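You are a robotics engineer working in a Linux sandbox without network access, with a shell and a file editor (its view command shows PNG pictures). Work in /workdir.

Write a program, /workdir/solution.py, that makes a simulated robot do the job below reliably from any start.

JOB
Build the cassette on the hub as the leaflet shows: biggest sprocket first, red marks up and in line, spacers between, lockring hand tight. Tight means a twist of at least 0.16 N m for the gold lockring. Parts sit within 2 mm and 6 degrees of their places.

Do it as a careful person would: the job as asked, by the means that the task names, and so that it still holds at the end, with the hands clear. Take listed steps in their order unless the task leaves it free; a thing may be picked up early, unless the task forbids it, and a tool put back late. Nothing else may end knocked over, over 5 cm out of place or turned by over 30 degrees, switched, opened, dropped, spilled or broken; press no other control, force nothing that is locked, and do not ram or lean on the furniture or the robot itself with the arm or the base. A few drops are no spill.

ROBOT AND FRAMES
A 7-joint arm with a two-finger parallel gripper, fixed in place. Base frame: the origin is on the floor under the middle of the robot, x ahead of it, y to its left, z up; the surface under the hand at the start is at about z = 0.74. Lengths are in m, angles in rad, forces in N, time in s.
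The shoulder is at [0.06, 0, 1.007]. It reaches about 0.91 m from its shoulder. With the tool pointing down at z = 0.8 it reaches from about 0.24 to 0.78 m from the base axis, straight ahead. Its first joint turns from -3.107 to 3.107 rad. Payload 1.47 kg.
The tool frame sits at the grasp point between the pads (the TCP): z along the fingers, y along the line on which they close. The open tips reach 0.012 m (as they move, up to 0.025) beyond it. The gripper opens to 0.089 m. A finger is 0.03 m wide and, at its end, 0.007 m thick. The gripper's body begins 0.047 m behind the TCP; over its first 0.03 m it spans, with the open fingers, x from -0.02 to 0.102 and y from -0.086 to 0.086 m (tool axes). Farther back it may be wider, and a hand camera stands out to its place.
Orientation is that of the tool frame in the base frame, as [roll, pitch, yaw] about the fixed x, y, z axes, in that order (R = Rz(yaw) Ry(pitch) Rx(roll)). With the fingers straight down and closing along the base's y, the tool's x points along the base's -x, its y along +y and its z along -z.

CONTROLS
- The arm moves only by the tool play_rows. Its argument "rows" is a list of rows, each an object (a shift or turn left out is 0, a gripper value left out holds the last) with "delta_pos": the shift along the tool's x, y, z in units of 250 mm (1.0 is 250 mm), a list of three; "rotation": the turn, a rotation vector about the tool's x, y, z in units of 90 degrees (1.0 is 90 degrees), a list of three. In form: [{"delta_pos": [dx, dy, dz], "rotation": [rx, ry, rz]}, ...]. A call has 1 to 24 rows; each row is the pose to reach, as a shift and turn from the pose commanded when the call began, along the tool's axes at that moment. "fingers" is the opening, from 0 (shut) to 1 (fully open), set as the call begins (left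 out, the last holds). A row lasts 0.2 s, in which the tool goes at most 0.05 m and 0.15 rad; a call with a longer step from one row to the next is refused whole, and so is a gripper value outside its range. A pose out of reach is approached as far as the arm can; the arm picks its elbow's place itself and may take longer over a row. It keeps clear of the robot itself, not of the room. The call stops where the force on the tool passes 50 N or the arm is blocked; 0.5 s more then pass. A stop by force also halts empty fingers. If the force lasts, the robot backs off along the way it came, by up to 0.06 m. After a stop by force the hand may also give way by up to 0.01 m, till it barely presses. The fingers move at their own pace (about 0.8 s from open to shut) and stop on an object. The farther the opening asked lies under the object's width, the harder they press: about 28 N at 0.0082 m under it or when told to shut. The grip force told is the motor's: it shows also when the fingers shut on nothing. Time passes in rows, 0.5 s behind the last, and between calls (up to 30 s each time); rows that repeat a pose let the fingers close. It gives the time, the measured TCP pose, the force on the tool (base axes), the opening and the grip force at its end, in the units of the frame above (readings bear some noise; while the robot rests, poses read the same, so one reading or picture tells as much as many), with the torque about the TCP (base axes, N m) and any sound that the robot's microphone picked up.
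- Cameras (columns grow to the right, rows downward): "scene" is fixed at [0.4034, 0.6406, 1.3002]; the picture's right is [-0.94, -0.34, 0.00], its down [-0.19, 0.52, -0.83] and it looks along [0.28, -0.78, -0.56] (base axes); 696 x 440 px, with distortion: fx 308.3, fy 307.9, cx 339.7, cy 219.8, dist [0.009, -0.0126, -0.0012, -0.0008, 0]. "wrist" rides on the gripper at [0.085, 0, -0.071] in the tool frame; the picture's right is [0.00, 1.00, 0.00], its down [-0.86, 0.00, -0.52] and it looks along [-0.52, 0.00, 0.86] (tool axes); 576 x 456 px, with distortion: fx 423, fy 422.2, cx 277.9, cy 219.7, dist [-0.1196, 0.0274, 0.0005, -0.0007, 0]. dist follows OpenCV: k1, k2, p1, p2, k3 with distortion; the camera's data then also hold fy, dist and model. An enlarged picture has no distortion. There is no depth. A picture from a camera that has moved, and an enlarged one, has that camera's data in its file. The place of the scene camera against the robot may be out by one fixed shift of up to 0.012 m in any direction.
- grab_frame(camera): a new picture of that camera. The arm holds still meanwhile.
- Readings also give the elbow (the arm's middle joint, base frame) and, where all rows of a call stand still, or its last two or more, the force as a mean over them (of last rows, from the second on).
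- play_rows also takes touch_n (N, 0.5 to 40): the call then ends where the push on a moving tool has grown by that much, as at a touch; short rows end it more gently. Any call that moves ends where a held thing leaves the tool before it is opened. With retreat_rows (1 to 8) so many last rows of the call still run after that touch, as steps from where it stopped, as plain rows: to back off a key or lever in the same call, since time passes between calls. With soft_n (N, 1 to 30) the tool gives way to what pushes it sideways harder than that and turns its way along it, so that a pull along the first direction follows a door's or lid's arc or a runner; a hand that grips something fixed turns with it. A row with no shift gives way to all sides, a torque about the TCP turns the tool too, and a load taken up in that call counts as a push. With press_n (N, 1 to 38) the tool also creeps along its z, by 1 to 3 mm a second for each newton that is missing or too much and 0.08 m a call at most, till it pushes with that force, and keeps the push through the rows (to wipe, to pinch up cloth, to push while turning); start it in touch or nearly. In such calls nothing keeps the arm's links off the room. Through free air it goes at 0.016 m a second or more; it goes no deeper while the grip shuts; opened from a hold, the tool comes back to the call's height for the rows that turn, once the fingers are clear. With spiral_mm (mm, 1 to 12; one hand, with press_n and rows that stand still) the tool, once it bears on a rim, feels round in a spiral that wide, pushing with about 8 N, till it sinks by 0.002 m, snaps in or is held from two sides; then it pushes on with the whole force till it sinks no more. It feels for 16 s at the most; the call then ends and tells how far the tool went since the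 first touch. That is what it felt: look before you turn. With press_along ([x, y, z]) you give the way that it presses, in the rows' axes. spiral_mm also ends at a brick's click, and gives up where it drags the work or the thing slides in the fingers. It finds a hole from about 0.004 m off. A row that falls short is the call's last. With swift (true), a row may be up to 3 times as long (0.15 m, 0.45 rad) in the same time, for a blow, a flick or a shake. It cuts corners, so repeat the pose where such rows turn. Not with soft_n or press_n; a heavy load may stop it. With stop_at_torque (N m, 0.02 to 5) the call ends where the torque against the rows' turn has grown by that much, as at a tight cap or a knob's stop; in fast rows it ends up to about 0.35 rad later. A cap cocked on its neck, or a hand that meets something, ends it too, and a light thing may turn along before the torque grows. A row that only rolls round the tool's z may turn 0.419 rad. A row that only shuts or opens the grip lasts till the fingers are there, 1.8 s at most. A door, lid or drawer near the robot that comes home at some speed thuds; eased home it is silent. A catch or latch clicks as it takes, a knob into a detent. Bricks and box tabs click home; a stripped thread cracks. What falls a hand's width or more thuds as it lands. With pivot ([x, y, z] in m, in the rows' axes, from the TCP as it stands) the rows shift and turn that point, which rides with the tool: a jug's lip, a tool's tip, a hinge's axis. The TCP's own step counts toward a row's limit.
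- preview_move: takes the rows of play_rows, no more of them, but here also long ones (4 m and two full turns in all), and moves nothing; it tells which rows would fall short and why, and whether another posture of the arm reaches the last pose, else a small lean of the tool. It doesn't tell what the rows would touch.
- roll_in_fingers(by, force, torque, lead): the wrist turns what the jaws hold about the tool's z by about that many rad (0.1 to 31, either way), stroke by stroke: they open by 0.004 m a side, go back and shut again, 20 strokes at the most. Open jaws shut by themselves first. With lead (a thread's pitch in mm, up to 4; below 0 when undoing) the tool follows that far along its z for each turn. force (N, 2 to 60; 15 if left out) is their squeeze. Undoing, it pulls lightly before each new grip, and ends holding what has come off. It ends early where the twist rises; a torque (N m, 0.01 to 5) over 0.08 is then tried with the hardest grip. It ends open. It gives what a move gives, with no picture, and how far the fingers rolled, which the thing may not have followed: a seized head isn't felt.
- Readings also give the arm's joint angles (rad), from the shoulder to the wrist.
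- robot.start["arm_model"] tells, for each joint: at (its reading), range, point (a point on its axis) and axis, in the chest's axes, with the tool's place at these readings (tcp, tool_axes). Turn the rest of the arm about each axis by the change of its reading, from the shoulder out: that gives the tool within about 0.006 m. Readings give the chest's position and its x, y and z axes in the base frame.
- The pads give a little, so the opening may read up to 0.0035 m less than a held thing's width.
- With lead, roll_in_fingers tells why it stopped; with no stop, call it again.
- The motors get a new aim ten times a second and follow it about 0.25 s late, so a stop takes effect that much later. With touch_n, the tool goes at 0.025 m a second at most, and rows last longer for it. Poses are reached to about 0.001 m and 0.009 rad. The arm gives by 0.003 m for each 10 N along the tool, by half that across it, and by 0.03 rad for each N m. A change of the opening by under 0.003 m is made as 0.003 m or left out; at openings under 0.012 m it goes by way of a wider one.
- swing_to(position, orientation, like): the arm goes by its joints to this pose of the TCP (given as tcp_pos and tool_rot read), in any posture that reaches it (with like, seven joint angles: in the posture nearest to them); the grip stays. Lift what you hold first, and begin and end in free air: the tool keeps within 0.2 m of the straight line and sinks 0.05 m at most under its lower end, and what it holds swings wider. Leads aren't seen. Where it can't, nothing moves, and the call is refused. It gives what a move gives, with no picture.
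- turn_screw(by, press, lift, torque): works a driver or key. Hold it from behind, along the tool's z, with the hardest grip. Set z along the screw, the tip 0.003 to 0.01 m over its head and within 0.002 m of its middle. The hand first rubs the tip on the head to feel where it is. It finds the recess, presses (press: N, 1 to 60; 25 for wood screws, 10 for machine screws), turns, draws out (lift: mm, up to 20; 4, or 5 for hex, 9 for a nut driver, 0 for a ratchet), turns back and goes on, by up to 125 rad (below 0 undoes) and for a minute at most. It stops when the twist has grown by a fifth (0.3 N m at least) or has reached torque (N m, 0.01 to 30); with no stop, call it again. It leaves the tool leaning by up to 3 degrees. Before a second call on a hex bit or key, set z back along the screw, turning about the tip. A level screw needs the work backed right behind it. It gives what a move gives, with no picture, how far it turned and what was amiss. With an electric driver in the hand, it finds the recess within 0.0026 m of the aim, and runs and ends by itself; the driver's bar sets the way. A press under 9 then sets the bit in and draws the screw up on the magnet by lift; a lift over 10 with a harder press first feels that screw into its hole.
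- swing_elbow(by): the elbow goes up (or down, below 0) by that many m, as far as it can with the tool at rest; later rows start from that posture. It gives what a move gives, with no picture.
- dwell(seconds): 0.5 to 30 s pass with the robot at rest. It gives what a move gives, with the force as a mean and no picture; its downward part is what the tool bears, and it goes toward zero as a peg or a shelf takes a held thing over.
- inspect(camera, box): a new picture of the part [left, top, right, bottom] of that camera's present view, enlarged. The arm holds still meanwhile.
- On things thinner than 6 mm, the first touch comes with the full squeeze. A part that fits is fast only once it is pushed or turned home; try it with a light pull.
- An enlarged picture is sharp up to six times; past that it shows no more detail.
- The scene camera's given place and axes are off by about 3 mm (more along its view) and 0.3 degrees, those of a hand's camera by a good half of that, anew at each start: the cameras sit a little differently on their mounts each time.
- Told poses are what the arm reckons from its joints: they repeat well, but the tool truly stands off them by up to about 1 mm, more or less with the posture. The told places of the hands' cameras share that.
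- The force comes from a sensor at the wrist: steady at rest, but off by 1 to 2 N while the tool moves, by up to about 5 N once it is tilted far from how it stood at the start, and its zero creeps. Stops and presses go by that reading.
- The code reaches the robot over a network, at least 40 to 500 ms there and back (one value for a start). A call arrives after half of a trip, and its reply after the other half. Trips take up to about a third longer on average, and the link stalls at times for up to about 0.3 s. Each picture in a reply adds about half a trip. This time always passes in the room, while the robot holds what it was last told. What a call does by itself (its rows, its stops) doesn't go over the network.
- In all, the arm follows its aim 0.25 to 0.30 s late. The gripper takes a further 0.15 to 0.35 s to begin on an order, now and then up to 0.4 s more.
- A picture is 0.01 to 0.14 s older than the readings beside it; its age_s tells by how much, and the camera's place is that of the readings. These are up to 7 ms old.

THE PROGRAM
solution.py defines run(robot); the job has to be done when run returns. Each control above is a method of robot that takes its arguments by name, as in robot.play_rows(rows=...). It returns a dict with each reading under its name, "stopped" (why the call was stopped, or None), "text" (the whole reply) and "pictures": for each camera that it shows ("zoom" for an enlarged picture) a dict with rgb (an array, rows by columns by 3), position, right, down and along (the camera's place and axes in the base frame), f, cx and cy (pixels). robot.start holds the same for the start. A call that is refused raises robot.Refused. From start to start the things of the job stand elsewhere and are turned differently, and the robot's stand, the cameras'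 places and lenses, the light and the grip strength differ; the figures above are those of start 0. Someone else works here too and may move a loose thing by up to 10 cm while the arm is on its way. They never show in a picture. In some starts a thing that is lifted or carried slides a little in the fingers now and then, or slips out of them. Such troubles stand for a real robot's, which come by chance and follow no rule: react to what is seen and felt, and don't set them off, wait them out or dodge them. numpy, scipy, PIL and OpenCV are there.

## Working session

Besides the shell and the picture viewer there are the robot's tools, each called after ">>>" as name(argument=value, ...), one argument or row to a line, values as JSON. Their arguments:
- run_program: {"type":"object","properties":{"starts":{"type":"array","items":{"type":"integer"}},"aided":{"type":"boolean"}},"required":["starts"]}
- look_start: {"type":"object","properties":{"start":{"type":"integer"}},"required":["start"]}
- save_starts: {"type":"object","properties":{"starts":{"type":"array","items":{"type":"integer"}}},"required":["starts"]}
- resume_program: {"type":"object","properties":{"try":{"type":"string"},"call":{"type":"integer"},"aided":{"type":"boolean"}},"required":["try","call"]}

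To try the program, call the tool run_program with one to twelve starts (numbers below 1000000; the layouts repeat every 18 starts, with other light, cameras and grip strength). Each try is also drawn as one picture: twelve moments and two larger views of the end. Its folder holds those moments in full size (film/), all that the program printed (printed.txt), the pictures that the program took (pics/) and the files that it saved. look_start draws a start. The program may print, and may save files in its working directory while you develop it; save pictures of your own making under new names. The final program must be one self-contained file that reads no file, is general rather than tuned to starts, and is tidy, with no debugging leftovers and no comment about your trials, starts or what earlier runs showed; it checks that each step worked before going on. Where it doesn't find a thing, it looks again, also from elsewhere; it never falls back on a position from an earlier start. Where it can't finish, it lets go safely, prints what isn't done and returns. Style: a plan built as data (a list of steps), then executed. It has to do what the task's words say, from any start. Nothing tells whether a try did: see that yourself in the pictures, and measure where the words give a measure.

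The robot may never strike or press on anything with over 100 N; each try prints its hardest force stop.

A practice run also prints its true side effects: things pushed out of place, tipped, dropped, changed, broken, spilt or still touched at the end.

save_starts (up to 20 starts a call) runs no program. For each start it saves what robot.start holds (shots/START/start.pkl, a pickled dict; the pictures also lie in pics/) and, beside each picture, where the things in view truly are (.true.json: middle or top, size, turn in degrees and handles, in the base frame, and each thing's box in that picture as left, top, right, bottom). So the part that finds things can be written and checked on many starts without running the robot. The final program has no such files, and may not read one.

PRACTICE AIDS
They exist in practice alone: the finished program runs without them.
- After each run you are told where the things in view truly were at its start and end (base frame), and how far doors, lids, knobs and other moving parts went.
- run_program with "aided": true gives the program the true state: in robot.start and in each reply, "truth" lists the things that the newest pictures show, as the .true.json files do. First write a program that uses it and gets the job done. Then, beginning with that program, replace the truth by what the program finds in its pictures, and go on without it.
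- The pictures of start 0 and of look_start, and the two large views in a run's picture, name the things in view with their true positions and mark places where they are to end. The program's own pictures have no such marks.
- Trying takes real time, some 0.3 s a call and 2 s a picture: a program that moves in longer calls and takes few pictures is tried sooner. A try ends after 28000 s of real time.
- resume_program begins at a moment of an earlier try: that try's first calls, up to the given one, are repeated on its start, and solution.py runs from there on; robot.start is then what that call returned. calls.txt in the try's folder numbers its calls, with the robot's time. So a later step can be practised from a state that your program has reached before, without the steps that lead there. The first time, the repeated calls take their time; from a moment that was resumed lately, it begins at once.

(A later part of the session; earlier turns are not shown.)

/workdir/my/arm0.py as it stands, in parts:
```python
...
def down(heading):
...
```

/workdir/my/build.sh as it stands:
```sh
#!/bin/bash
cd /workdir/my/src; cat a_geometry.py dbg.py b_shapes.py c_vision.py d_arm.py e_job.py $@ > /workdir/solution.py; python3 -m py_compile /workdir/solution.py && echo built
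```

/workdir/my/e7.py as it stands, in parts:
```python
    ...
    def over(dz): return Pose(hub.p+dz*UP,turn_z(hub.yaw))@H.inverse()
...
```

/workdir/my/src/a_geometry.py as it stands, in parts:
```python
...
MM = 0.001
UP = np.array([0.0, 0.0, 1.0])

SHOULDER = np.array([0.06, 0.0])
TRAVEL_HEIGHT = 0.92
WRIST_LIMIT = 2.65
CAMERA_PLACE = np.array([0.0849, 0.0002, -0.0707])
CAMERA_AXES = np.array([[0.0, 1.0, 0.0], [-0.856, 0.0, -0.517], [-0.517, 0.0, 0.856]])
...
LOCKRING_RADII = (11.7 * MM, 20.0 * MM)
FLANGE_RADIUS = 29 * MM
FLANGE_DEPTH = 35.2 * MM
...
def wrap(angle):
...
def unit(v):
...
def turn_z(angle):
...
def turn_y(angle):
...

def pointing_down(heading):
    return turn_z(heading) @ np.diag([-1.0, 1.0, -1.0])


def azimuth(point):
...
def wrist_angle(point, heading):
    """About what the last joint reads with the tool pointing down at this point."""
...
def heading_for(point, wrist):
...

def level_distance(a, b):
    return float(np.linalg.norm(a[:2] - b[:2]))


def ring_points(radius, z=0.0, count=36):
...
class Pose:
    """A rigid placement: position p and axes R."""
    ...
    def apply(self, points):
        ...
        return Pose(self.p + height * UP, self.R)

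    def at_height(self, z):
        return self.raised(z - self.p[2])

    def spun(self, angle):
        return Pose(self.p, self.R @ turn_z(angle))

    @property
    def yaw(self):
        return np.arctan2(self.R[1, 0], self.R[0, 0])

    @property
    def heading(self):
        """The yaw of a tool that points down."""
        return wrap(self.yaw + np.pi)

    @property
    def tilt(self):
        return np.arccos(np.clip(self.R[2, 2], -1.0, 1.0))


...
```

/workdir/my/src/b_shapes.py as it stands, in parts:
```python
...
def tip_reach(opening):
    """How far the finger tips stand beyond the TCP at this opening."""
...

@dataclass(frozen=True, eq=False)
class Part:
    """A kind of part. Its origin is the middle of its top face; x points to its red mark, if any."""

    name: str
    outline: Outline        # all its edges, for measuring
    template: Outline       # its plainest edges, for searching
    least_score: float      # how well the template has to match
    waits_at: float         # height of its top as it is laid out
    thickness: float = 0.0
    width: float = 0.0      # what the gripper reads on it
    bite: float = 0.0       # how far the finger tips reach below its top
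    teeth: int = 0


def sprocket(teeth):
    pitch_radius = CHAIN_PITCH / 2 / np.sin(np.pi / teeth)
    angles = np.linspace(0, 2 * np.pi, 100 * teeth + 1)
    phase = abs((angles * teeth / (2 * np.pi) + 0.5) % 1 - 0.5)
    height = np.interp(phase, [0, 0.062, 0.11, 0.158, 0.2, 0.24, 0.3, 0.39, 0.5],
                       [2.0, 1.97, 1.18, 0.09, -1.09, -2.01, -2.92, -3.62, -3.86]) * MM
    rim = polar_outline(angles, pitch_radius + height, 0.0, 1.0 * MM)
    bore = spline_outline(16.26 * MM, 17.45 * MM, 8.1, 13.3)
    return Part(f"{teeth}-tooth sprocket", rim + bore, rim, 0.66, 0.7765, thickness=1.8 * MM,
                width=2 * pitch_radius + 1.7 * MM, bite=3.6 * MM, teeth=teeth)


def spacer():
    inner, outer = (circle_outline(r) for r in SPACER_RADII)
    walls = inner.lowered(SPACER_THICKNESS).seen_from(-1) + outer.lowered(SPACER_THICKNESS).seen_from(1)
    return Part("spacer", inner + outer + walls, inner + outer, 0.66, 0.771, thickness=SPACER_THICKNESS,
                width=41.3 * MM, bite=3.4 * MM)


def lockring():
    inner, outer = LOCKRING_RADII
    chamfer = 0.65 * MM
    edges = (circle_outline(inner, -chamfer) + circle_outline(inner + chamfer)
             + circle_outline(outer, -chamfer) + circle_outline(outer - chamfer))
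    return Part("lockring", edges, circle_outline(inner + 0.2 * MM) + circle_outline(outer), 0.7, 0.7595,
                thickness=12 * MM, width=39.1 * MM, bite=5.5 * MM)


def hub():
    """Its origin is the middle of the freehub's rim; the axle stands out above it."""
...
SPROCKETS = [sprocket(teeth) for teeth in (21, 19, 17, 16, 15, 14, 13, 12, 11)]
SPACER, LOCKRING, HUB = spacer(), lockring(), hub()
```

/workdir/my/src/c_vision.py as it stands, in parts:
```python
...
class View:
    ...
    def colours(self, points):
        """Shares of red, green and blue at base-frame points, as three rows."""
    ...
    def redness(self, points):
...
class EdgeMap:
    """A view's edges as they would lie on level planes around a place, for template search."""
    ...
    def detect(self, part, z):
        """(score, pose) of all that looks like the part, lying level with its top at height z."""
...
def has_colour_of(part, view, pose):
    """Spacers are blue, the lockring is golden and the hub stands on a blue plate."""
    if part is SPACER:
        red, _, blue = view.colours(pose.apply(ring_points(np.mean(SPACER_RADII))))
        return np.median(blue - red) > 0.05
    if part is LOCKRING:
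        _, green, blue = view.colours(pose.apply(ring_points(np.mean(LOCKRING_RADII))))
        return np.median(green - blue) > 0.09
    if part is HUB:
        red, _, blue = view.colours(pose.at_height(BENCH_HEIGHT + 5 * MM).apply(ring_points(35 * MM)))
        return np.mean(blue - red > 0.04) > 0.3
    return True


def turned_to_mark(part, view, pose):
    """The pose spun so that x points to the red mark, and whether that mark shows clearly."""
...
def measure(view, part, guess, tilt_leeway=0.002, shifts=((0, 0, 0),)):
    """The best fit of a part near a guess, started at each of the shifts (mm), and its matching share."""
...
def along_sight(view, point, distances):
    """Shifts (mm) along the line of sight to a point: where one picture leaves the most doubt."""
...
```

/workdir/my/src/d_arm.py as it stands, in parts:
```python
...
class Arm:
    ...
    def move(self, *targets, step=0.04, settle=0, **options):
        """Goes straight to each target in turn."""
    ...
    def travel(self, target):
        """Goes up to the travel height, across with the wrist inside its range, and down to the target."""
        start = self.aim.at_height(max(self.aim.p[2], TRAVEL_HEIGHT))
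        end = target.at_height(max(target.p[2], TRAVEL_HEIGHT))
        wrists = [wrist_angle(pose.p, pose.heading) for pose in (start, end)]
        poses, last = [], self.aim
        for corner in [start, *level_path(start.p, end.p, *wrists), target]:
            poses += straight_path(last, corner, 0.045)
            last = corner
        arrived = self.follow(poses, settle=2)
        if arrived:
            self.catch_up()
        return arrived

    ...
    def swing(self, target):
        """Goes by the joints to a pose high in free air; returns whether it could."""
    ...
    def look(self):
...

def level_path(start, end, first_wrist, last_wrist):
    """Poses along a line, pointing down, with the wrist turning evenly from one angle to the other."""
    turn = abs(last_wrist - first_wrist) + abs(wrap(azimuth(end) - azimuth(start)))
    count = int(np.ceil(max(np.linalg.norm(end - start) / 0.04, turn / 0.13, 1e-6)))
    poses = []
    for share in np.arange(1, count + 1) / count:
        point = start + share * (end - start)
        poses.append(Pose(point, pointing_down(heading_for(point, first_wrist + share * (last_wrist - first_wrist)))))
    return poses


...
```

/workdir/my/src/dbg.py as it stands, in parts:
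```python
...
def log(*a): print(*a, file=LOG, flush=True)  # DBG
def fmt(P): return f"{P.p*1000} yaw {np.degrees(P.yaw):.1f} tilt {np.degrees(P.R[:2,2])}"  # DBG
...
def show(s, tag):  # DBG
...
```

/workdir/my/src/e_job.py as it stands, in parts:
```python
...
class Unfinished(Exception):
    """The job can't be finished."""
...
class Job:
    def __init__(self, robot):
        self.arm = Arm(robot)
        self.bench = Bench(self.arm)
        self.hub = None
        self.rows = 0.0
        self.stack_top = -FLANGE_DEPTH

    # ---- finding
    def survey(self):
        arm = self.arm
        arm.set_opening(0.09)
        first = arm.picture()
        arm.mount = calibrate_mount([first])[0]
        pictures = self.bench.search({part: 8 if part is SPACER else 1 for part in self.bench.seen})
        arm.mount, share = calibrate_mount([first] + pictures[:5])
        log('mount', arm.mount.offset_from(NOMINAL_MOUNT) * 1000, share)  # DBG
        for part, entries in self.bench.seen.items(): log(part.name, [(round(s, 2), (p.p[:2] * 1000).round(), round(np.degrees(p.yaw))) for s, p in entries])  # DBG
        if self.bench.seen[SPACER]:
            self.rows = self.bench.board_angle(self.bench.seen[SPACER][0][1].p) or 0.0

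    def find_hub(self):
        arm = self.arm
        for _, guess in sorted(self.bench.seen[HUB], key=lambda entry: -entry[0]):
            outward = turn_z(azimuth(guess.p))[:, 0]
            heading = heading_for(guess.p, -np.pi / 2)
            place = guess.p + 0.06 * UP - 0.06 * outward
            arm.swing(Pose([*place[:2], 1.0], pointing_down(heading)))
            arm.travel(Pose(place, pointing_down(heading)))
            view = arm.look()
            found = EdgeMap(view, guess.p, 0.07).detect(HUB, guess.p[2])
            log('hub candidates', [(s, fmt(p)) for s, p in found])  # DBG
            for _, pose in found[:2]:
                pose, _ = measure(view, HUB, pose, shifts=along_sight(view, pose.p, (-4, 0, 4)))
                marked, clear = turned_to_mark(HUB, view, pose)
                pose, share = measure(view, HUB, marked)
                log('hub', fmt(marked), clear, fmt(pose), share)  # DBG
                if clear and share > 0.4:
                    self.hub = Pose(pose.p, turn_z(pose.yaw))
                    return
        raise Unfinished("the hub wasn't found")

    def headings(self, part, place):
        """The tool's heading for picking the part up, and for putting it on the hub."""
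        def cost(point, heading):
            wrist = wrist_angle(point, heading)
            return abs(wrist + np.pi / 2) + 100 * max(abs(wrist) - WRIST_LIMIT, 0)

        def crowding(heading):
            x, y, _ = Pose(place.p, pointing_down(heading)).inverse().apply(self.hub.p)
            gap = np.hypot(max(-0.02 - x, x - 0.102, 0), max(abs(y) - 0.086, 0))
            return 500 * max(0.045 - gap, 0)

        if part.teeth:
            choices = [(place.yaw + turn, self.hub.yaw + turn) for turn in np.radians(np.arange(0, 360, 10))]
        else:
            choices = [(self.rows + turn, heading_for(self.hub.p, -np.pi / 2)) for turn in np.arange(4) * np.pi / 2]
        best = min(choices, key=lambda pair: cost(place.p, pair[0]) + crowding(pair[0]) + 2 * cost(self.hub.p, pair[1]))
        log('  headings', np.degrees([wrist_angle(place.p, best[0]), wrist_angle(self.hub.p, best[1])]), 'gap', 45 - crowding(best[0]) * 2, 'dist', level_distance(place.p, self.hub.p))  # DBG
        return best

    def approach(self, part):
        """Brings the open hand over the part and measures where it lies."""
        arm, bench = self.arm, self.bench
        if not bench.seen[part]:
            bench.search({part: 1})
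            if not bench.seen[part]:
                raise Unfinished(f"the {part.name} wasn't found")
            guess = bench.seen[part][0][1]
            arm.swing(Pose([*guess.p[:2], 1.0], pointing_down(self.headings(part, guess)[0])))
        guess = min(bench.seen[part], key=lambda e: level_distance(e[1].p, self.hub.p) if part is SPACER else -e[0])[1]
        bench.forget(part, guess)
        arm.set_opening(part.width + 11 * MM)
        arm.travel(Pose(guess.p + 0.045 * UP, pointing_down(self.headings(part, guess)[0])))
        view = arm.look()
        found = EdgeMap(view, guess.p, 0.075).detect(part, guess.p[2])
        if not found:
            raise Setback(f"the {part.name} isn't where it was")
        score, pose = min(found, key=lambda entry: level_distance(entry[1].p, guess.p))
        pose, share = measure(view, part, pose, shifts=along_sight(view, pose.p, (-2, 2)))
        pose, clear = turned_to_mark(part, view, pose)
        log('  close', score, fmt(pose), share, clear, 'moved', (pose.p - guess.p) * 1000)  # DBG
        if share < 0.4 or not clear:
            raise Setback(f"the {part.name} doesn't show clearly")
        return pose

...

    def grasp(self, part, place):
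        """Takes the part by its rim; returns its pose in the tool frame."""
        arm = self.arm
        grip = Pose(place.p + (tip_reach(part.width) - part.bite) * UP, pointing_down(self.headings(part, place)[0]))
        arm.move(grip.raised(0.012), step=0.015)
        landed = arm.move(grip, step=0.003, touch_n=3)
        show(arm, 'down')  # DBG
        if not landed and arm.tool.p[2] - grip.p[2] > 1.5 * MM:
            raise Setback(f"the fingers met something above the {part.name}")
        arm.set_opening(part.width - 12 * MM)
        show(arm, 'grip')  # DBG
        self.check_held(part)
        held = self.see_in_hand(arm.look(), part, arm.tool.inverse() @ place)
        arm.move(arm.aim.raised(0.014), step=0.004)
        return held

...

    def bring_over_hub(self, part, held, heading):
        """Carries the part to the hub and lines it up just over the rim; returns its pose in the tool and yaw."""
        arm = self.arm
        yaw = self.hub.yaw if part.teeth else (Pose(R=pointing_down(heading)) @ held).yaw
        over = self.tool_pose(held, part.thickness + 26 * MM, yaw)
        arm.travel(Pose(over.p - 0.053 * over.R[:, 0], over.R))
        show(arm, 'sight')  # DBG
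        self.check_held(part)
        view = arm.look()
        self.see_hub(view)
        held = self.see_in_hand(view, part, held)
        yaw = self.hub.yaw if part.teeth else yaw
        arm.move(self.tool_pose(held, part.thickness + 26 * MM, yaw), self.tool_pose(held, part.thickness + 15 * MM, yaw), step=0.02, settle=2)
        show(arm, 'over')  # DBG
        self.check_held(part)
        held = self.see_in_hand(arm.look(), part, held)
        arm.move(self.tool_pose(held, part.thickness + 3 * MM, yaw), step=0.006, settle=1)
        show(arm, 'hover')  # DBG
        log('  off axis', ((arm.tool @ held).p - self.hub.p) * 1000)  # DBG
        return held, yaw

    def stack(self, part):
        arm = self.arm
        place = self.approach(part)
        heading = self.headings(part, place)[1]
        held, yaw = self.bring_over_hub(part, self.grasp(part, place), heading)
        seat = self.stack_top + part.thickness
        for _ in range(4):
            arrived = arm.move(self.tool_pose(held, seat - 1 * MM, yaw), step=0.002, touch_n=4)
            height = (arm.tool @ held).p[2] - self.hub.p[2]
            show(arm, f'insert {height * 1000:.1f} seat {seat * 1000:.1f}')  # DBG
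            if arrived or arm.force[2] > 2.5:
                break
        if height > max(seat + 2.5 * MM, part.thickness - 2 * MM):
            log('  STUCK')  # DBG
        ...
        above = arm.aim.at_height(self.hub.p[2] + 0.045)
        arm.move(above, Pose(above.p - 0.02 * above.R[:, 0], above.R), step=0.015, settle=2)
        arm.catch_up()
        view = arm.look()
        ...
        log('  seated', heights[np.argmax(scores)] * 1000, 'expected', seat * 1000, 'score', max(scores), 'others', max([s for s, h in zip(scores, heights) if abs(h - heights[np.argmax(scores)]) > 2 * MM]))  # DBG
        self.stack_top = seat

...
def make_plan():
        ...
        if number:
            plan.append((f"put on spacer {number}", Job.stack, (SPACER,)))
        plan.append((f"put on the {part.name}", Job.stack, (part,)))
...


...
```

View /workdir/my/m.png

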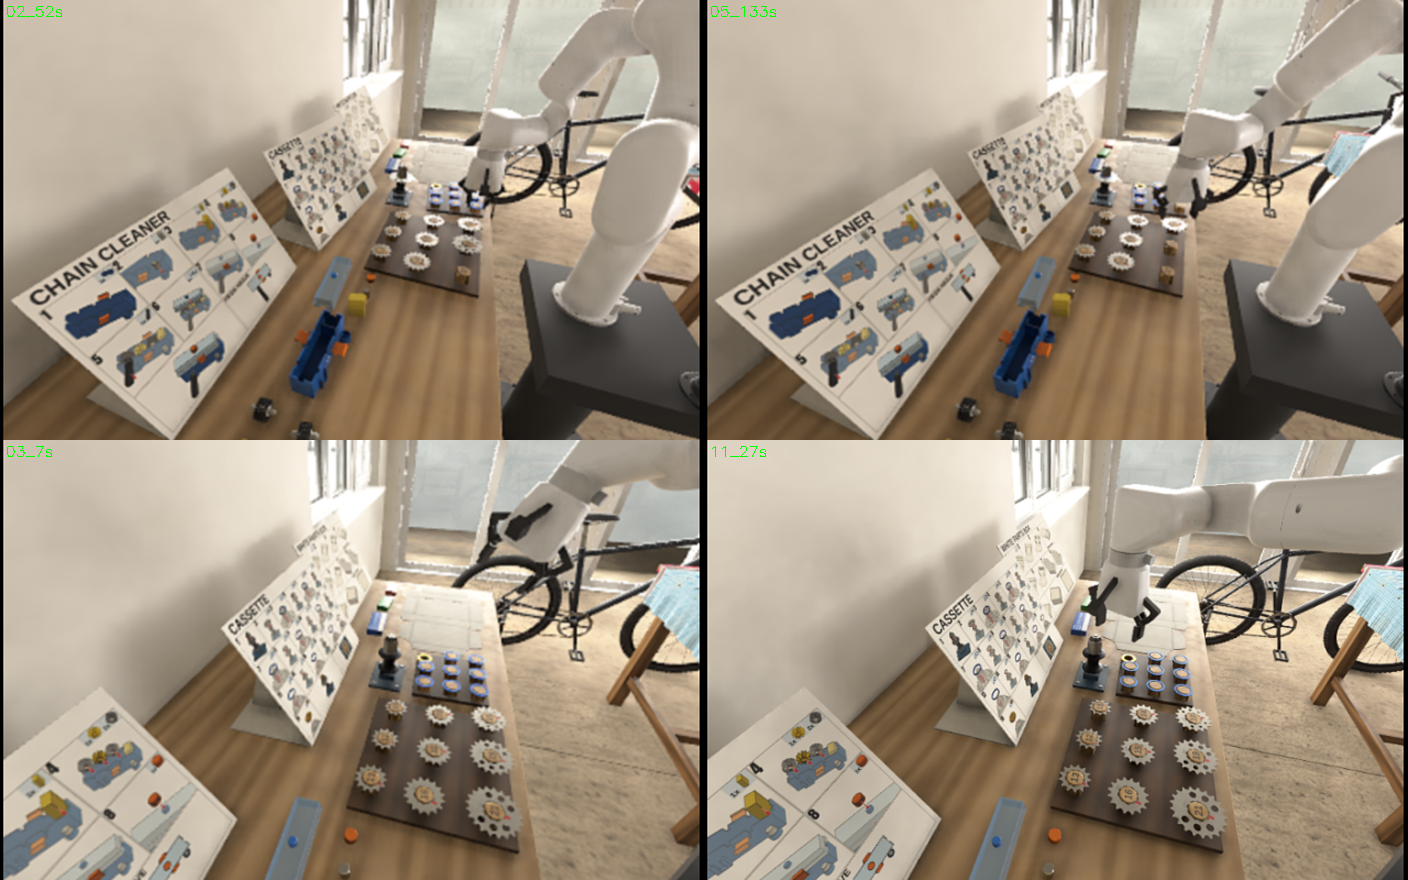

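```bash
cd /workdir/my/src; python3 - <<'E'
import re
def sub(f,a,b,n=1):
    s=open(f).read(); assert s.count(a)>=1,(f,a); open(f,'w').write(s.replace(a,b) if n==0 else s.replace(a,b,n))
sub('a_geometry.py','''SHOULDER = np.array([0.06, 0.0])
TRAVEL_HEIGHT = 0.92
WRIST_LIMIT = 2.65
''','''SHOULDER = np.array([0.06, 0.0, 1.007])
LONGEST_STRETCH = 0.63
WRIST_LIMIT = 2.6
TRAVEL_HEIGHT = 0.912
''')
sub('a_geometry.py','''def pointing_down(heading):
    return turn_z(heading) @ np.diag([-1.0, 1.0, -1.0])
''','''def pointing_down(heading, lean=0.0):
    """Tool axes with the fingers down, their tips leaning toward the camera's side."""
    return turn_z(heading) @ turn_y(lean) @ np.diag([-1.0, 1.0, -1.0])
''')
sub('a_geometry.py','''def level_distance''','''def stretch(tool):
    """How far from the shoulder the wrist's centre has to be for this tool pose."""
    along = tool.R[:, 2]
    flange = tool.p - 0.247 * along - SHOULDER
    return float(np.linalg.norm(flange - 0.076 * unit(flange - (flange @ along) * along)))


def strain(tool):
    """Zero for a tool pose that the arm reaches with ease; grows quickly beyond that."""
    wrist = wrist_angle(tool.p, tool.heading)
    return 2000 * max(stretch(tool) - LONGEST_STRETCH, 0) + 200 * max(abs(wrist) - WRIST_LIMIT, 0)


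def level_distance''')
sub('a_geometry.py','''    @property
    def tilt(self):''','''    @property
    def lean(self):
        """The lean of a tool that points down."""
        return np.arcsin(self.R[2, 0])

    @property
    def tilt(self):''')
sub('b_shapes.py','''@dataclass(frozen=True, eq=False)''','''def hand_points(opening):
    """Points on the underside of the fingers, their links and the camera, in the tool frame."""
    finger = [(0, 0), (0, 7), (10, 7), (20, 7.5), (30, 8), (40, 18), (50, 32), (59, 41), (90, 41), (15, 0), (30, 0)]
    points = [(x * MM, side * (opening / 2 + out * MM), tip_reach(opening) - up * MM)
              for up, out in finger for x in (-15, -7, 0, 7, 15) for side in (-1, 1)]
    body = [(x, -47) for x in (-20, 20, 40, 60, 80, 102)] + [(102, -70), (102, -95), (-40, -80), (-45, -120)]
    return np.array(points + [(x * MM, y * MM, z * MM) for x, z in body for y in range(-60, 61, 10)])


def clearance(points, posts):
    """The least distance from the points to upright posts, given as rows of x, y, top height and radius."""
    aside = np.linalg.norm(points[:, None, :2] - posts[:, :2], axis=2) - posts[:, 3]
    return float(np.maximum(aside, points[:, None, 2] - posts[:, 2]).min())


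@dataclass(frozen=True, eq=False)''')
sub('b_shapes.py','''    teeth: int = 0
''','''    teeth: int = 0

    def grip(self, top, heading, lean):
        """The tool pose that holds the part, whose top has this middle. A leaning hand grips by its low corner."""
        axes = pointing_down(heading, lean)
        corner = np.array([-min(lean * 20 * MM, 8 * MM), 0.0, tip_reach(self.width)])
        return Pose(top - self.bite * UP - axes @ corner, axes)
''')
sub('b_shapes.py','bite=3.6 * MM','bite=3.0 * MM'); sub('b_shapes.py','bite=3.4 * MM','bite=2.6 * MM'); sub('b_shapes.py','bite=5.5 * MM','bite=4.5 * MM')
sub('c_vision.py','''        _, green, blue = view.colours(pose.apply(ring_points(np.mean(LOCKRING_RADII))))
        return np.median(green - blue) > 0.09
''','''        return np.median(view.redness(pose.apply(ring_points(np.mean(LOCKRING_RADII))))) < -0.055
''')
sub('d_arm.py','''        wrists = [wrist_angle(pose.p, pose.heading) for pose in (start, end)]
        poses, last = [], self.aim
        for corner in [start, *level_path(start.p, end.p, *wrists), target]:''','''        poses, last = [], self.aim
        for corner in [start, *level_path(start, end), target]:''')
s=open('d_arm.py').read()
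s=s[:s.index('def level_path')]+'''def level_path(start, end):
    """Tool poses along a line, with the wrist angle and the lean changing evenly."""
    first, last = (np.array([*pose.p, wrist_angle(pose.p, pose.heading), pose.lean]) for pose in (start, end))
    turn = abs(last - first)[3:].sum() + abs(wrap(azimuth(end.p) - azimuth(start.p)))
    count = int(np.ceil(max(np.linalg.norm(end.p - start.p) / 0.04, turn / 0.13, 1e-6)))
    return [Pose(at[:3], pointing_down(heading_for(at[:3], at[3]), at[4]))
            for at in np.linspace(first, last, count + 1)[1:]]


def viewpoint(angle, radius):
    """A tool pose from which the camera surveys the bench at this azimuth and distance from the shoulder."""
    reach = min(radius, 0.56)
    outward = turn_y(-np.arctan2(radius - reach, 0.35))
    place = SHOULDER + reach * turn_z(angle)[:, 0]
    return Pose(place, turn_z(angle) @ outward @ pointing_down(-np.pi / 2, 0.26)).at_height(1.06)


def overhead(camera):
    """The tool pose that puts the camera at this place, looking straight down."""
    axes = pointing_down(heading_for(camera, 0.0), 0.54)
    return Pose(camera - axes @ CAMERA_PLACE, axes)
'''
open('d_arm.py','w').write(s)

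s=open('e_job.py').read()
a=s.index('    def find_hub'); b=s.index('    def approach')
s=s[:a]+'''    def find_hub(self):
        arm = self.arm
        for _, guess in sorted(self.bench.seen[HUB], key=lambda entry: -entry[0]):
            for side in (0.0, 2.1, -2.1):
                if not arm.swing(overhead(guess.p + 0.055 * guess.spun(side).R[:, 0] + 0.19 * UP)):
                    continue
                view = arm.look()
                found = EdgeMap(view, guess.p, 0.07).detect(HUB, guess.p[2])
                log('hub candidates', [(s, fmt(p)) for s, p in found])  # DBG
                if not found:
                    break
                pose, _ = measure(view, HUB, found[0][1], shifts=along_sight(view, guess.p, (-4, 0, 4)))
                marked, clear = turned_to_mark(HUB, view, pose)
                pose, share = measure(view, HUB, marked)
                log('hub', fmt(marked), clear, fmt(pose), share, 'r', level_distance(pose.p, SHOULDER))  # DBG
                if clear and share > 0.4:
                    self.hub = Pose(pose.p, turn_z(pose.yaw))
                    return
        raise Unfinished("the hub wasn't found")

    def obstacles(self, place):
        """The hub, its sprockets and the pegs, other than the one at this place, as upright posts."""
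        x, y, rim = self.hub.p
        posts = [(x, y, rim + 12 * MM, 9 * MM), (x, y, rim, 21 * MM), (x, y, rim - FLANGE_DEPTH, FLANGE_RADIUS)]
        posts += [(x, y, rim + top, part.width / 2) for part, top in self.stack]
        for part, peg in self.pegs:
            if level_distance(peg, place) > 15 * MM:
                posts += [(*peg[:2], peg[2] + 8 * MM, 17 * MM), (*peg[:2], peg[2], 22 * MM)]
        return np.array(posts)

    def choose_grip(self, part, place):
        """The tool's heading at the part, its heading at the hub and its lean: in reach and clear of the rest."""
        hand, posts = hand_points(part.width + 11 * MM), self.obstacles(place.p)
        turns = np.radians(np.arange(0, 360, 10))
        if part is SPACER:
            headings = [self.rows + quarter * np.pi / 2 + slack for quarter in range(4) for slack in (0, -0.15, 0.15)]
        else:
            headings = place.yaw + turns

        def cost_at_hub(heading, lean):
            tool = part.grip(self.hub.p + 0.03 * UP, heading, lean)
            return strain(tool) + 0.5 * abs(wrist_angle(tool.p, heading) + (0.0 if lean else np.pi / 2))

        options = []
        for lean in np.radians([0, 10, 16, 22, 27]):
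            easiest = min(turns, key=lambda heading: cost_at_hub(heading, lean))
            for heading in headings:
                at_hub = heading - place.yaw + self.hub.yaw if part.teeth else easiest
                tool = part.grip(place.p, heading, lean)
                gap = clearance(tool.apply(hand), posts)
                cost = (strain(tool.at_height(TRAVEL_HEIGHT)) + cost_at_hub(at_hub, lean) + 8 * lean
                        + 0.2 * abs(wrist_angle(tool.p, heading) - wrist_angle(self.hub.p, at_hub))
                        + 3000 * max(8 * MM - gap, 0) + 100 * max(20 * MM - gap, 0))
                options.append((cost, heading, at_hub, lean, gap))
        best = min(options)
        log('  grip: cost %.1f wrists %.0f %.0f lean %.0f gap %.1f dist %.0f' % (best[0], np.degrees(wrist_angle(place.p, best[1])), np.degrees(wrist_angle(self.hub.p, best[2])), np.degrees(best[3]), best[4] * 1000, 1000 * level_distance(place.p, self.hub.p)))  # DBG
        return best[1:4]

'''+s[b:]
s=s.replace('''        self.stack_top = -FLANGE_DEPTH
''','''        self.pegs = []
        self.stack = []
''')
s=s.replace('''        if self.bench.seen[SPACER]:
''','''        self.pegs = [(part, pose.p) for part in (*SPROCKETS, SPACER) for _, pose in self.bench.seen[part]]
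        if self.bench.seen[SPACER]:
''')
s=s.replace('''            guess = bench.seen[part][0][1]
            arm.swing(Pose([*guess.p[:2], 1.0], pointing_down(self.headings(part, guess)[0])))
''','')
s=s.replace('''        arm.travel(Pose(guess.p + 0.045 * UP, pointing_down(self.headings(part, guess)[0])))
''','''        heading, _, lean = self.choose_grip(part, guess)
        arm.travel(part.grip(guess.p + 0.028 * UP, heading, lean))
        show(arm, 'above')  # DBG
''')
s=s.replace('''    def grasp(self, part, place):''','''    def grasp(self, part, place, heading, lean):''')
s=s.replace('''Pose(place.p + (tip_reach(part.width) - part.bite) * UP, pointing_down(self.headings(part, place)[0]))''','part.grip(place.p, heading, lean)')
s=s.replace('''        arm.travel(Pose(over.p - 0.053 * over.R[:, 0], over.R))
''','''        arm.travel(self.sighting_pose(over))
''')
s=s.replace('''    def bring_over_hub''','''    def sighting_pose(self, tool):
        """The tool shifted aside, so that the camera sees the hub just past the edge of a held part."""
        camera = tool.apply(CAMERA_PLACE)
        ray = tool.R @ np.array([-0.27, 0.0, 1.0])
        spot = camera + ray * (self.hub.p[2] - camera[2]) / ray[2]
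        return Pose(tool.p + self.hub.p - spot, tool.R)

    def bring_over_hub''')
s=s.replace('''    def stack(self, part):
        arm = self.arm
        place = self.approach(part)
        heading = self.headings(part, place)[1]
        held, yaw = self.bring_over_hub(part, self.grasp(part, place), heading)
        seat = self.stack_top + part.thickness
''','''    def fetch(self, part):
        place = self.approach(part)
        heading, at_hub, lean = self.choose_grip(part, place)
        return self.bring_over_hub(part, self.grasp(part, place, heading, lean), at_hub)

    def put_on(self, part):
        arm = self.arm
        held, yaw = self.fetch(part)
        seat = (self.stack[-1][1] if self.stack else -FLANGE_DEPTH) + part.thickness
''')
s=s.replace('''        arm.move(above, Pose(above.p - 0.02 * above.R[:, 0], above.R), step=0.015, settle=2)
''','''        arm.move(above, self.sighting_pose(above), step=0.015, settle=2)
''')
s=s.replace('self.stack_top = seat','self.stack.append((part, seat))')
s=s.replace('''        place = self.approach(part)
        heading = self.headings(part, place)[1]
        held, yaw = self.bring_over_hub(part, self.grasp(part, place), heading)
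''','''        held, yaw = self.fetch(part)
''')
s=s.replace('Job.stack','Job.put_on')
s=s.replace("yaw = self.hub.yaw if part.teeth else (Pose(R=pointing_down(heading)) @ held).yaw","yaw = self.hub.yaw if part.teeth else heading + (arm.aim @ held).yaw - arm.aim.heading")
open('e_job.py','w').write(s)
E
../build.sh
```

```text
built
```

>>> run_program(
  starts=[3,1],
)

```text
start 3: the program ran to its end; ended at 510 s after 362 calls; force stops 0; side effects: cs lockring is still touched; picture: runs/016_start3/film.png
truly, at the start (base frame, m): twenty-one tooth sprocket middle [0.366, 0.298, 0.777], turned -61.0 degrees; blue spacer middle [0.595, 0.083, 0.771], turned -44.0 degrees; nineteen tooth sprocket middle [0.444, 0.215, 0.777], turned -59.0 degrees; blue spacer middle [0.642, 0.039, 0.771], turned -44.0 degrees; seventeen tooth sprocket middle [0.515, 0.142, 0.777], turned -23.0 degrees; blue spacer middle [0.688, -0.006, 0.771], turned -44.0 degrees; sixteen tooth sprocket middle [0.444, 0.379, 0.777], turned -73.0 degrees; blue spacer middle [0.64, 0.129, 0.771], turned -44.0 degrees; fifteen tooth sprocket middle [0.508, 0.302, 0.777], turned -38.0 degrees; blue spacer middle [0.686, 0.085, 0.771], turned -44.0 degrees; fourteen tooth sprocket middle [0.576, 0.226, 0.777], turned -29.0 degrees; blue spacer middle [0.732, 0.041, 0.771], turned -44.0 degrees; thirteen tooth sprocket middle [0.515, 0.44, 0.777], turned -66.0 degrees; blue spacer middle [0.684, 0.175, 0.771], turned -44.0 degrees; twelve tooth sprocket middle [0.578, 0.367, 0.777], turned -76.0 degrees; blue spacer middle [0.73, 0.131, 0.771], turned -44.0 degrees
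truly, at the end (base frame, m): twenty-one tooth sprocket middle [0.772, 0.221, 0.825], turned -45.0 degrees; blue spacer middle [0.773, 0.22, 0.852], turned -71.0 degrees; nineteen tooth sprocket middle [0.772, 0.221, 0.829], turned -45.0 degrees; seventeen tooth sprocket middle [0.772, 0.221, 0.833], turned -46.0 degrees; blue spacer middle [0.773, 0.221, 0.856], turned 20.0 degrees; sixteen tooth sprocket middle [0.772, 0.221, 0.837], turned -46.0 degrees; fifteen tooth sprocket middle [0.772, 0.221, 0.842], turned -44.0 degrees; fourteen tooth sprocket middle [0.772, 0.221, 0.846], turned -44.0 degrees; thirteen tooth sprocket middle [0.772, 0.221, 0.85], turned -46.0 degrees; twelve tooth sprocket middle [0.773, 0.221, 0.854], turned -45.0 degrees; eleven tooth sprocket middle [0.772, 0.221, 0.858], turned -45.0 degrees; gold lockring middle [0.772, 0.22, 0.869], turned -95.0 degrees; spacer board middle [0.685, 0.085, 0.757], turned -44.0 degrees; leaflet middle [0.873, 0.414, 0.873], turned -44.0 degrees; white parts box lid flap middle [0.805, 0.018, 0.741], turned to 0.0 degrees (shut 90.0, open 0.0); white parts box right lid wing middle [0.937, 0.034, 0.741], turned to 0.0 degrees (shut 90.0, open 0.0)
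truly, parts that move: white parts box lid flap turns from 90 (shut) to 0 (open) degrees: 0 at the start, 0 to 0 on the way, 0 at the end; white parts box right lid wing turns from 90 (shut) to 0 (open) degrees: 0 at the start, 0 to 0 on the way, 0 at the end

start 1: the program ran to its end; ended at 497 s after 345 calls; force stops 0; side effects: cs lockring is still touched; picture: runs/016_start1/film.png
truly, at the start (base frame, m): twenty-one tooth sprocket middle [0.183, 0.34, 0.777], turned -61.0 degrees; blue spacer middle [0.4, 0.101, 0.771], turned -43.0 degrees; nineteen tooth sprocket middle [0.262, 0.258, 0.777], turned -58.0 degrees; blue spacer middle [0.447, 0.058, 0.771], turned -43.0 degrees; seventeen tooth sprocket middle [0.334, 0.186, 0.777], turned -22.0 degrees; blue spacer middle [0.494, 0.015, 0.771], turned -43.0 degrees; sixteen tooth sprocket middle [0.259, 0.422, 0.777], turned -72.0 degrees; blue spacer middle [0.443, 0.149, 0.771], turned -43.0 degrees; fifteen tooth sprocket middle [0.324, 0.345, 0.777], turned -37.0 degrees; blue spacer middle [0.491, 0.105, 0.771], turned -43.0 degrees; fourteen tooth sprocket middle [0.393, 0.27, 0.777], turned -28.0 degrees; blue spacer middle [0.538, 0.062, 0.771], turned -43.0 degrees; thirteen tooth sprocket middle [0.33, 0.484, 0.777], turned -66.0 degrees; blue spacer middle [0.487, 0.196, 0.771], turned -43.0 degrees; twelve tooth sprocket middle [0.393, 0.412, 0.777], turned -75.0 degrees; blue spacer middle [0.534, 0.152, 0.771], turned -43.0 degrees
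truly, at the end (base frame, m): twenty-one tooth sprocket middle [0.595, 0.256, 0.825], turned -44.0 degrees; blue spacer middle [0.596, 0.255, 0.852], turned -61.0 degrees; nineteen tooth sprocket middle [0.595, 0.256, 0.829], turned -44.0 degrees; seventeen tooth sprocket middle [0.595, 0.256, 0.833], turned -45.0 degrees; blue spacer middle [0.596, 0.256, 0.856], turned -60.0 degrees; sixteen tooth sprocket middle [0.596, 0.256, 0.837], turned -46.0 degrees; fifteen tooth sprocket middle [0.596, 0.256, 0.842], turned -45.0 degrees; fourteen tooth sprocket middle [0.596, 0.256, 0.846], turned -44.0 degrees; thirteen tooth sprocket middle [0.595, 0.256, 0.85], turned -45.0 degrees; twelve tooth sprocket middle [0.596, 0.257, 0.854], turned -45.0 degrees; eleven tooth sprocket middle [0.596, 0.257, 0.858], turned -45.0 degrees; gold lockring middle [0.596, 0.257, 0.868], turned 69.0 degrees; spacer board middle [0.49, 0.106, 0.757], turned -43.0 degrees; leaflet middle [0.628, 0.486, 0.873], turned -49.0 degrees; white parts box lid flap middle [0.629, 0.053, 0.741], turned to 0.0 degrees (shut 90.0, open 0.0); white parts box right lid wing middle [0.76, 0.069, 0.741], turned to 0.0 degrees (shut 90.0, open 0.0)
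truly, parts that move: white parts box lid flap turns from 90 (shut) to 0 (open) degrees: 0 at the start, 0 to 0 on the way, 0 at the end; white parts box right lid wing turns from 90 (shut) to 0 (open) degrees: 0 at the start, 0 to 0 on the way, 0 at the end
```

```bash
cd /workdir; grep -v "mean force" runs/016_start3/log.txt | sed -n '18,75p' | cut -c1-230
```

```text
spacer [(0.96, array([686.,  84.]), 0), (0.94, array([639., 128.]), 0), (0.94, array([683., 175.]), 0), (0.93, array([595.,  83.]), 0), (0.91, array([732.,  41.]), 0), (0.94, array([642.,  38.]), 0), (0.93, array([730., 131.]), 0)
lockring [(0.95, array([771., 100.]), 0)]
===== find the hub
hub candidates [(0.7524158358573914, '[772.66 220.97 857.  ] yaw -132.0 tilt [0. 0.]')]
hub [772.04 219.98 860.38] yaw -134.2 tilt [ 0. -0.] True [771.95 219.88 860.97] yaw -134.3 tilt [ 0.01 -0.  ] 0.6293014883995056 r 0.7451273378125182
===== put on the 21-tooth sprocket
  grip: cost 2.4 wrists 46 1 lean 16 gap 40.1 dist 413
  above t 33.2 p [368.2 297.8 814.9] err [-0.03  0.23  0.03 -3.37  2.38  1.41] F [-0.1, 0.1, 0.2] T [-0.03, -0.01, -0.01] w 0.0888 g 0.0 q [1.08 1.46]
  close 0.7283704280853271 [366.19 297.57 777.46] yaw -151.3 tilt [-0.01 -0.01] 0.9626623392105103 True moved [-0.07 -0.07  0.96]
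  grip: cost 2.4 wrists 45 1 lean 16 gap 40.8 dist 413
  down t 36.0 p [368.4 297.6 787.8] err [ 0.24  0.07 -0.03 -3.45  0.34 -4.03] F [-0.1, 0.1, 0.5] T [-0.02, 0.01, 0.0] w 0.0888 g 0.0 q [0.94 1.63]
  grip t 37.2 p [368.3 297.7 788.1] err [ 0.14  0.17  0.27 -3.45  0.34 -4.03] F [-0.6, 0.2, 0.9] T [-0.08, -0.05, -0.01] w 0.0868 g 28.1 q [0.95 1.63]
  in hand [-4.97 -0.14  9.28] was [-4.96  0.15  9.65] [366.2  297.76 777.69] yaw -151.2 tilt [-0.09 -0.31] 0.8769080638885498
  sight t 42.5 p [709.6 202.7 899.1] err [-0.45 -0.66  0.04  4.29 -1.69 -1.69] F [-0.1, 0.4, -0.6] T [-0.06, -0.01, -0.02] w 0.0868 g 27.8 q [0.71 0.38]
  hub [772.28 220.23 860.15] yaw -134.8 tilt [ 0. -0.] 0.7772049903869629 moved [ 0.33  0.35 -0.82]
  in hand [-5.01 -0.16  9.27] was [-4.97 -0.14  9.28] [707.65 202.44 888.69] yaw -134.3 tilt [-0.04 -0.1 ] 0.8565500974655151
  over t 44.7 p [774.6 220.7 887.4] err [ 0.1  -0.05  0.16  0.32 -1.54 -0.72] F [-0.2, -0.1, -0.8] T [0.01, -0.04, 0.0] w 0.0868 g 28.0 q [0.62 0.3 ]
  in hand [-4.99 -0.17  9.26] was [-5.01 -0.16  9.27] [772.33 220.01 877.25] yaw -134.7 tilt [-0.03  0.  ] 0.816322922706604
  hover t 46.2 p [774.8 221.1 875.2] err [ 0.32  0.37 -0.02  0.3  -1.52 -0.82] F [0.2, 0.1, -0.8] T [-0.03, 0.01, 0.0] w 0.0868 g 27.9 q [0.62 0.3 ]
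  off axis [0.33 0.38 4.78]
   note: ["stopped in row 8: the force on the tool changed by as much as was asked; the commanded pose now lies on the row's line, as far along as the tool got"]
   not arrived [ 0.32 -0.23 29.18  1.23 -1.27 -0.54] stopped in row 8: the force on the tool changed by as much as was asked; the commanded pose now lies on the row's line, as far along as the tool got
  insert -5.2 seat -33.4 t 48.4 p [774.8 220.5 865.2] err [ 0.32 -0.23  0.    1.23 -1.27 -0.54] F [-0.6, -0.3, 0.1] T [0.02, 0.0, 0.0] w 0.0868 g 28.1 q [0.61 0.31]
   note: ["stopped in row 3: the force on the tool changed by as much as was asked; the commanded pose now lies on the row's line, as far along as the tool got"]
   not arrived [ 0.12  0.07 27.98 -0.22  0.41  1.18] stopped in row 3: the force on the tool changed by as much as was asked; the commanded pose now lies on the row's line, as far along as the tool got
  insert -6.4 seat -33.4 t 49.7 p [774.6 220.8 864. ] err [ 0.12  0.07  0.   -0.22  0.41  1.18] F [0.1, 0.2, -0.8] T [-0.03, 0.03, -0.01] w 0.0868 g 28.1 q [0.61 0.31]
  insert -33.8 seat -33.4 t 53.1 p [774.3 220.9 836.6] err [-0.18  0.17  0.58  0.3  -1.52 -0.82] F [0.0, -0.1, -0.5] T [0.01, 0.01, 0.0] w 0.0868 g 27.7 q [0.59 0.32]
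  hub [772.09 220.36 860.04] yaw -134.9 tilt [ 0. -0.] 0.765816867351532 moved [-0.18  0.12 -0.11]
  seated -34.15 expected -33.4 score 0.5088148969764805 others 0.4766725977516393
===== put on spacer 1
  grip: cost 4.3 wrists -35 -3 lean 22 gap 8.9 dist 99
  above t 62.2 p [728.4 130.2 820.7] err [-0.44  0.16  0.07 -2.45  0.29  1.48] F [0.4, 0.2, 0.0] T [-0.03, 0.06, 0.01] w 0.0528 g 0.0 q [ 0.82 -0.38]
  close 0.9435980319976807 [729.81 130.84 772.07] yaw -0.0 tilt [-0.  0.] 0.6441860198974609 True moved [-0.07 -0.29  1.07]
  grip: cost 4.3 wrists -35 -3 lean 22 gap 9.0 dist 99
  down t 64.7 p [728.6 130.1 793.7] err [-0.17  0.35  0.   -2.45  0.29  1.48] F [0.1, 0.0, -0.5] T [0.03, 0.01, 0.01] w 0.0528 g 0.0 q [ 0.78 -0.37]
  grip t 65.9 p [728.7 130.2 793.9] err [-0.07  0.45  0.2  -2.45  0.29  1.48] F [0.2, 0.1, -0.1] T [0.01, 0.02, 0.01] w 0.0408 g 26.7 q [ 0.78 -0.37]
  in hand [-6.94 -0.56 20.33] was [-7.    0.33 20.72] [729.29 131.35 772.44] yaw 0.1 tilt [-0.1   0.18] 0.6990740895271301
  sight t 70.4 p [706.1 196.8 909.8] err [-0.26  0.26 -0.05  0.79  1.63  0.27] F [0.0, -0.1, -0.2] T [0.01, -0.01, 0.01] w 0.0408 g 27.6 q [0.71 0.29]
  hub [772.06 220.18 860.  ] yaw -134.8 tilt [0. 0.] 0.7550860643386841 moved [-0.04 -0.18 -0.04]
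  in hand [-6.62 -0.55 20.16] was [-6.94 -0.56 20.33] [707.17 197.69 888.66] yaw -26.6 tilt [0.32 0.12] 0.6456103324890137
  over t 72.5 p [770.6 219.  898.5] err [-0.29 -0.11 -0.02 -0.29 -3.01 -0.48] F [-0.1, -0.2, -0.4] T [0.03, -0.03, 0.01] w 0.0408 g 27.3 q [0.63 0.24]
  in hand [-6.74 -0.58 20.13] was [-6.62 -0.55 20.16] [771.81 219.96 877.43] yaw -26.6 tilt [-0.73 -0.04] 0.7115499973297119
  hover t 73.9 p [770.6 219.3 886.1] err [-0.63  0.15 -0.45 -1.17 -1.18 -0.73] F [-0.1, 0.0, 0.2] T [-0.01, 0.0, -0.01] w 0.0408 g 27.2 q [0.62 0.24]
  off axis [-0.6   0.12  4.91]
   note: ["stopped in row 19: the force on the tool changed by as much as was asked; the commanded pose now lies on the row's line, as far along as the tool got"]
   not arrived [-0.13  0.25  4.95 -3.6   0.06 -1.46] stopped in row 19: the force on the tool changed by as much as was asked; the commanded pose now lies on the row's line, as far along as the tool got
  insert -27.1 seat -31.0 t 78.5 p [771.1 219.4 854.1] err [-0.13  0.25  0.   -3.6   0.06 -1.46] F [-0.2, -0.3, 0.4] T [0.01, -0.02, 0.0] w 0.0408 g 27.5 q [0.59 0.26]
   note: ["stopped in row 3: the force on the tool changed by as much as was asked; the commanded pose now lies on the row's line, as far along as the tool got"]
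   not arrived [-0.13  0.25  4.85 -3.6   0.06 -1.46] stopped in row 3: the force on the tool changed by as much as was asked; the commanded pose now lies on the row's line, as far along as the tool got
  insert -27.2 seat -31.0 t 79.8 p [771.1 219.4 854. ] err [-0.13  0.25  0.   -3.6   0.06 -1.46] F [0.2, -0.2, 0.8] T [-0.02, 0.05, 0.0] w 0.0408 g 27.2 q [0.59 0.26]
   note: ["stopped in row 3: the force on the tool changed by as much as was asked; the commanded pose now lies on the row's line, as far along as the tool got"]
   not arrived [-0.13  0.25  4.85 -1.9  -4.64 -1.47] stopped in row 3: the force on the tool changed by as much as was asked; the commanded pose now lies on the row's line, as far along as the tool got
  insert -27.2 seat -31.0 t 81.2 p [771.1 219.4 854. ] err [-0.13  0.25  0.   -1.9  -4.64 -1.47] F [0.3, 0.0, 1.0] T [-0.02, 0.07, 0.0] w 0.0408 g 27.6 q [0.58 0.26]
   note: ["stopped in row 3: the force on the tool changed by as much as was asked; the commanded pose now lies on the row's line, as far along as the tool got"]
   not arrived [-0.13  0.15  4.95  1.93 -4.31 -1.99] stopped in row 3: the force on the tool changed by as much as was asked; the commanded pose now lies on the row's line, as far along as the tool got
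  insert -27.1 seat -31.0 t 82.6 p [771.1 219.3 854.1] err [-0.13  0.15  0.    1.93 -4.31 -1.99] F [-0.1, 0.3, 0.9] T [-0.07, 0.03, -0.02] w 0.0408 g 26.8 q [0.59 0.26]
  hub [772.05 220.27 860.18] yaw -134.8 tilt [ 0. -0.] 0.7577975988388062 moved [-0.01  0.09  0.18]
  seated -17.789999999999985 expected -31.04 score 0.6070792289751783 others 0.5971560493328069
```

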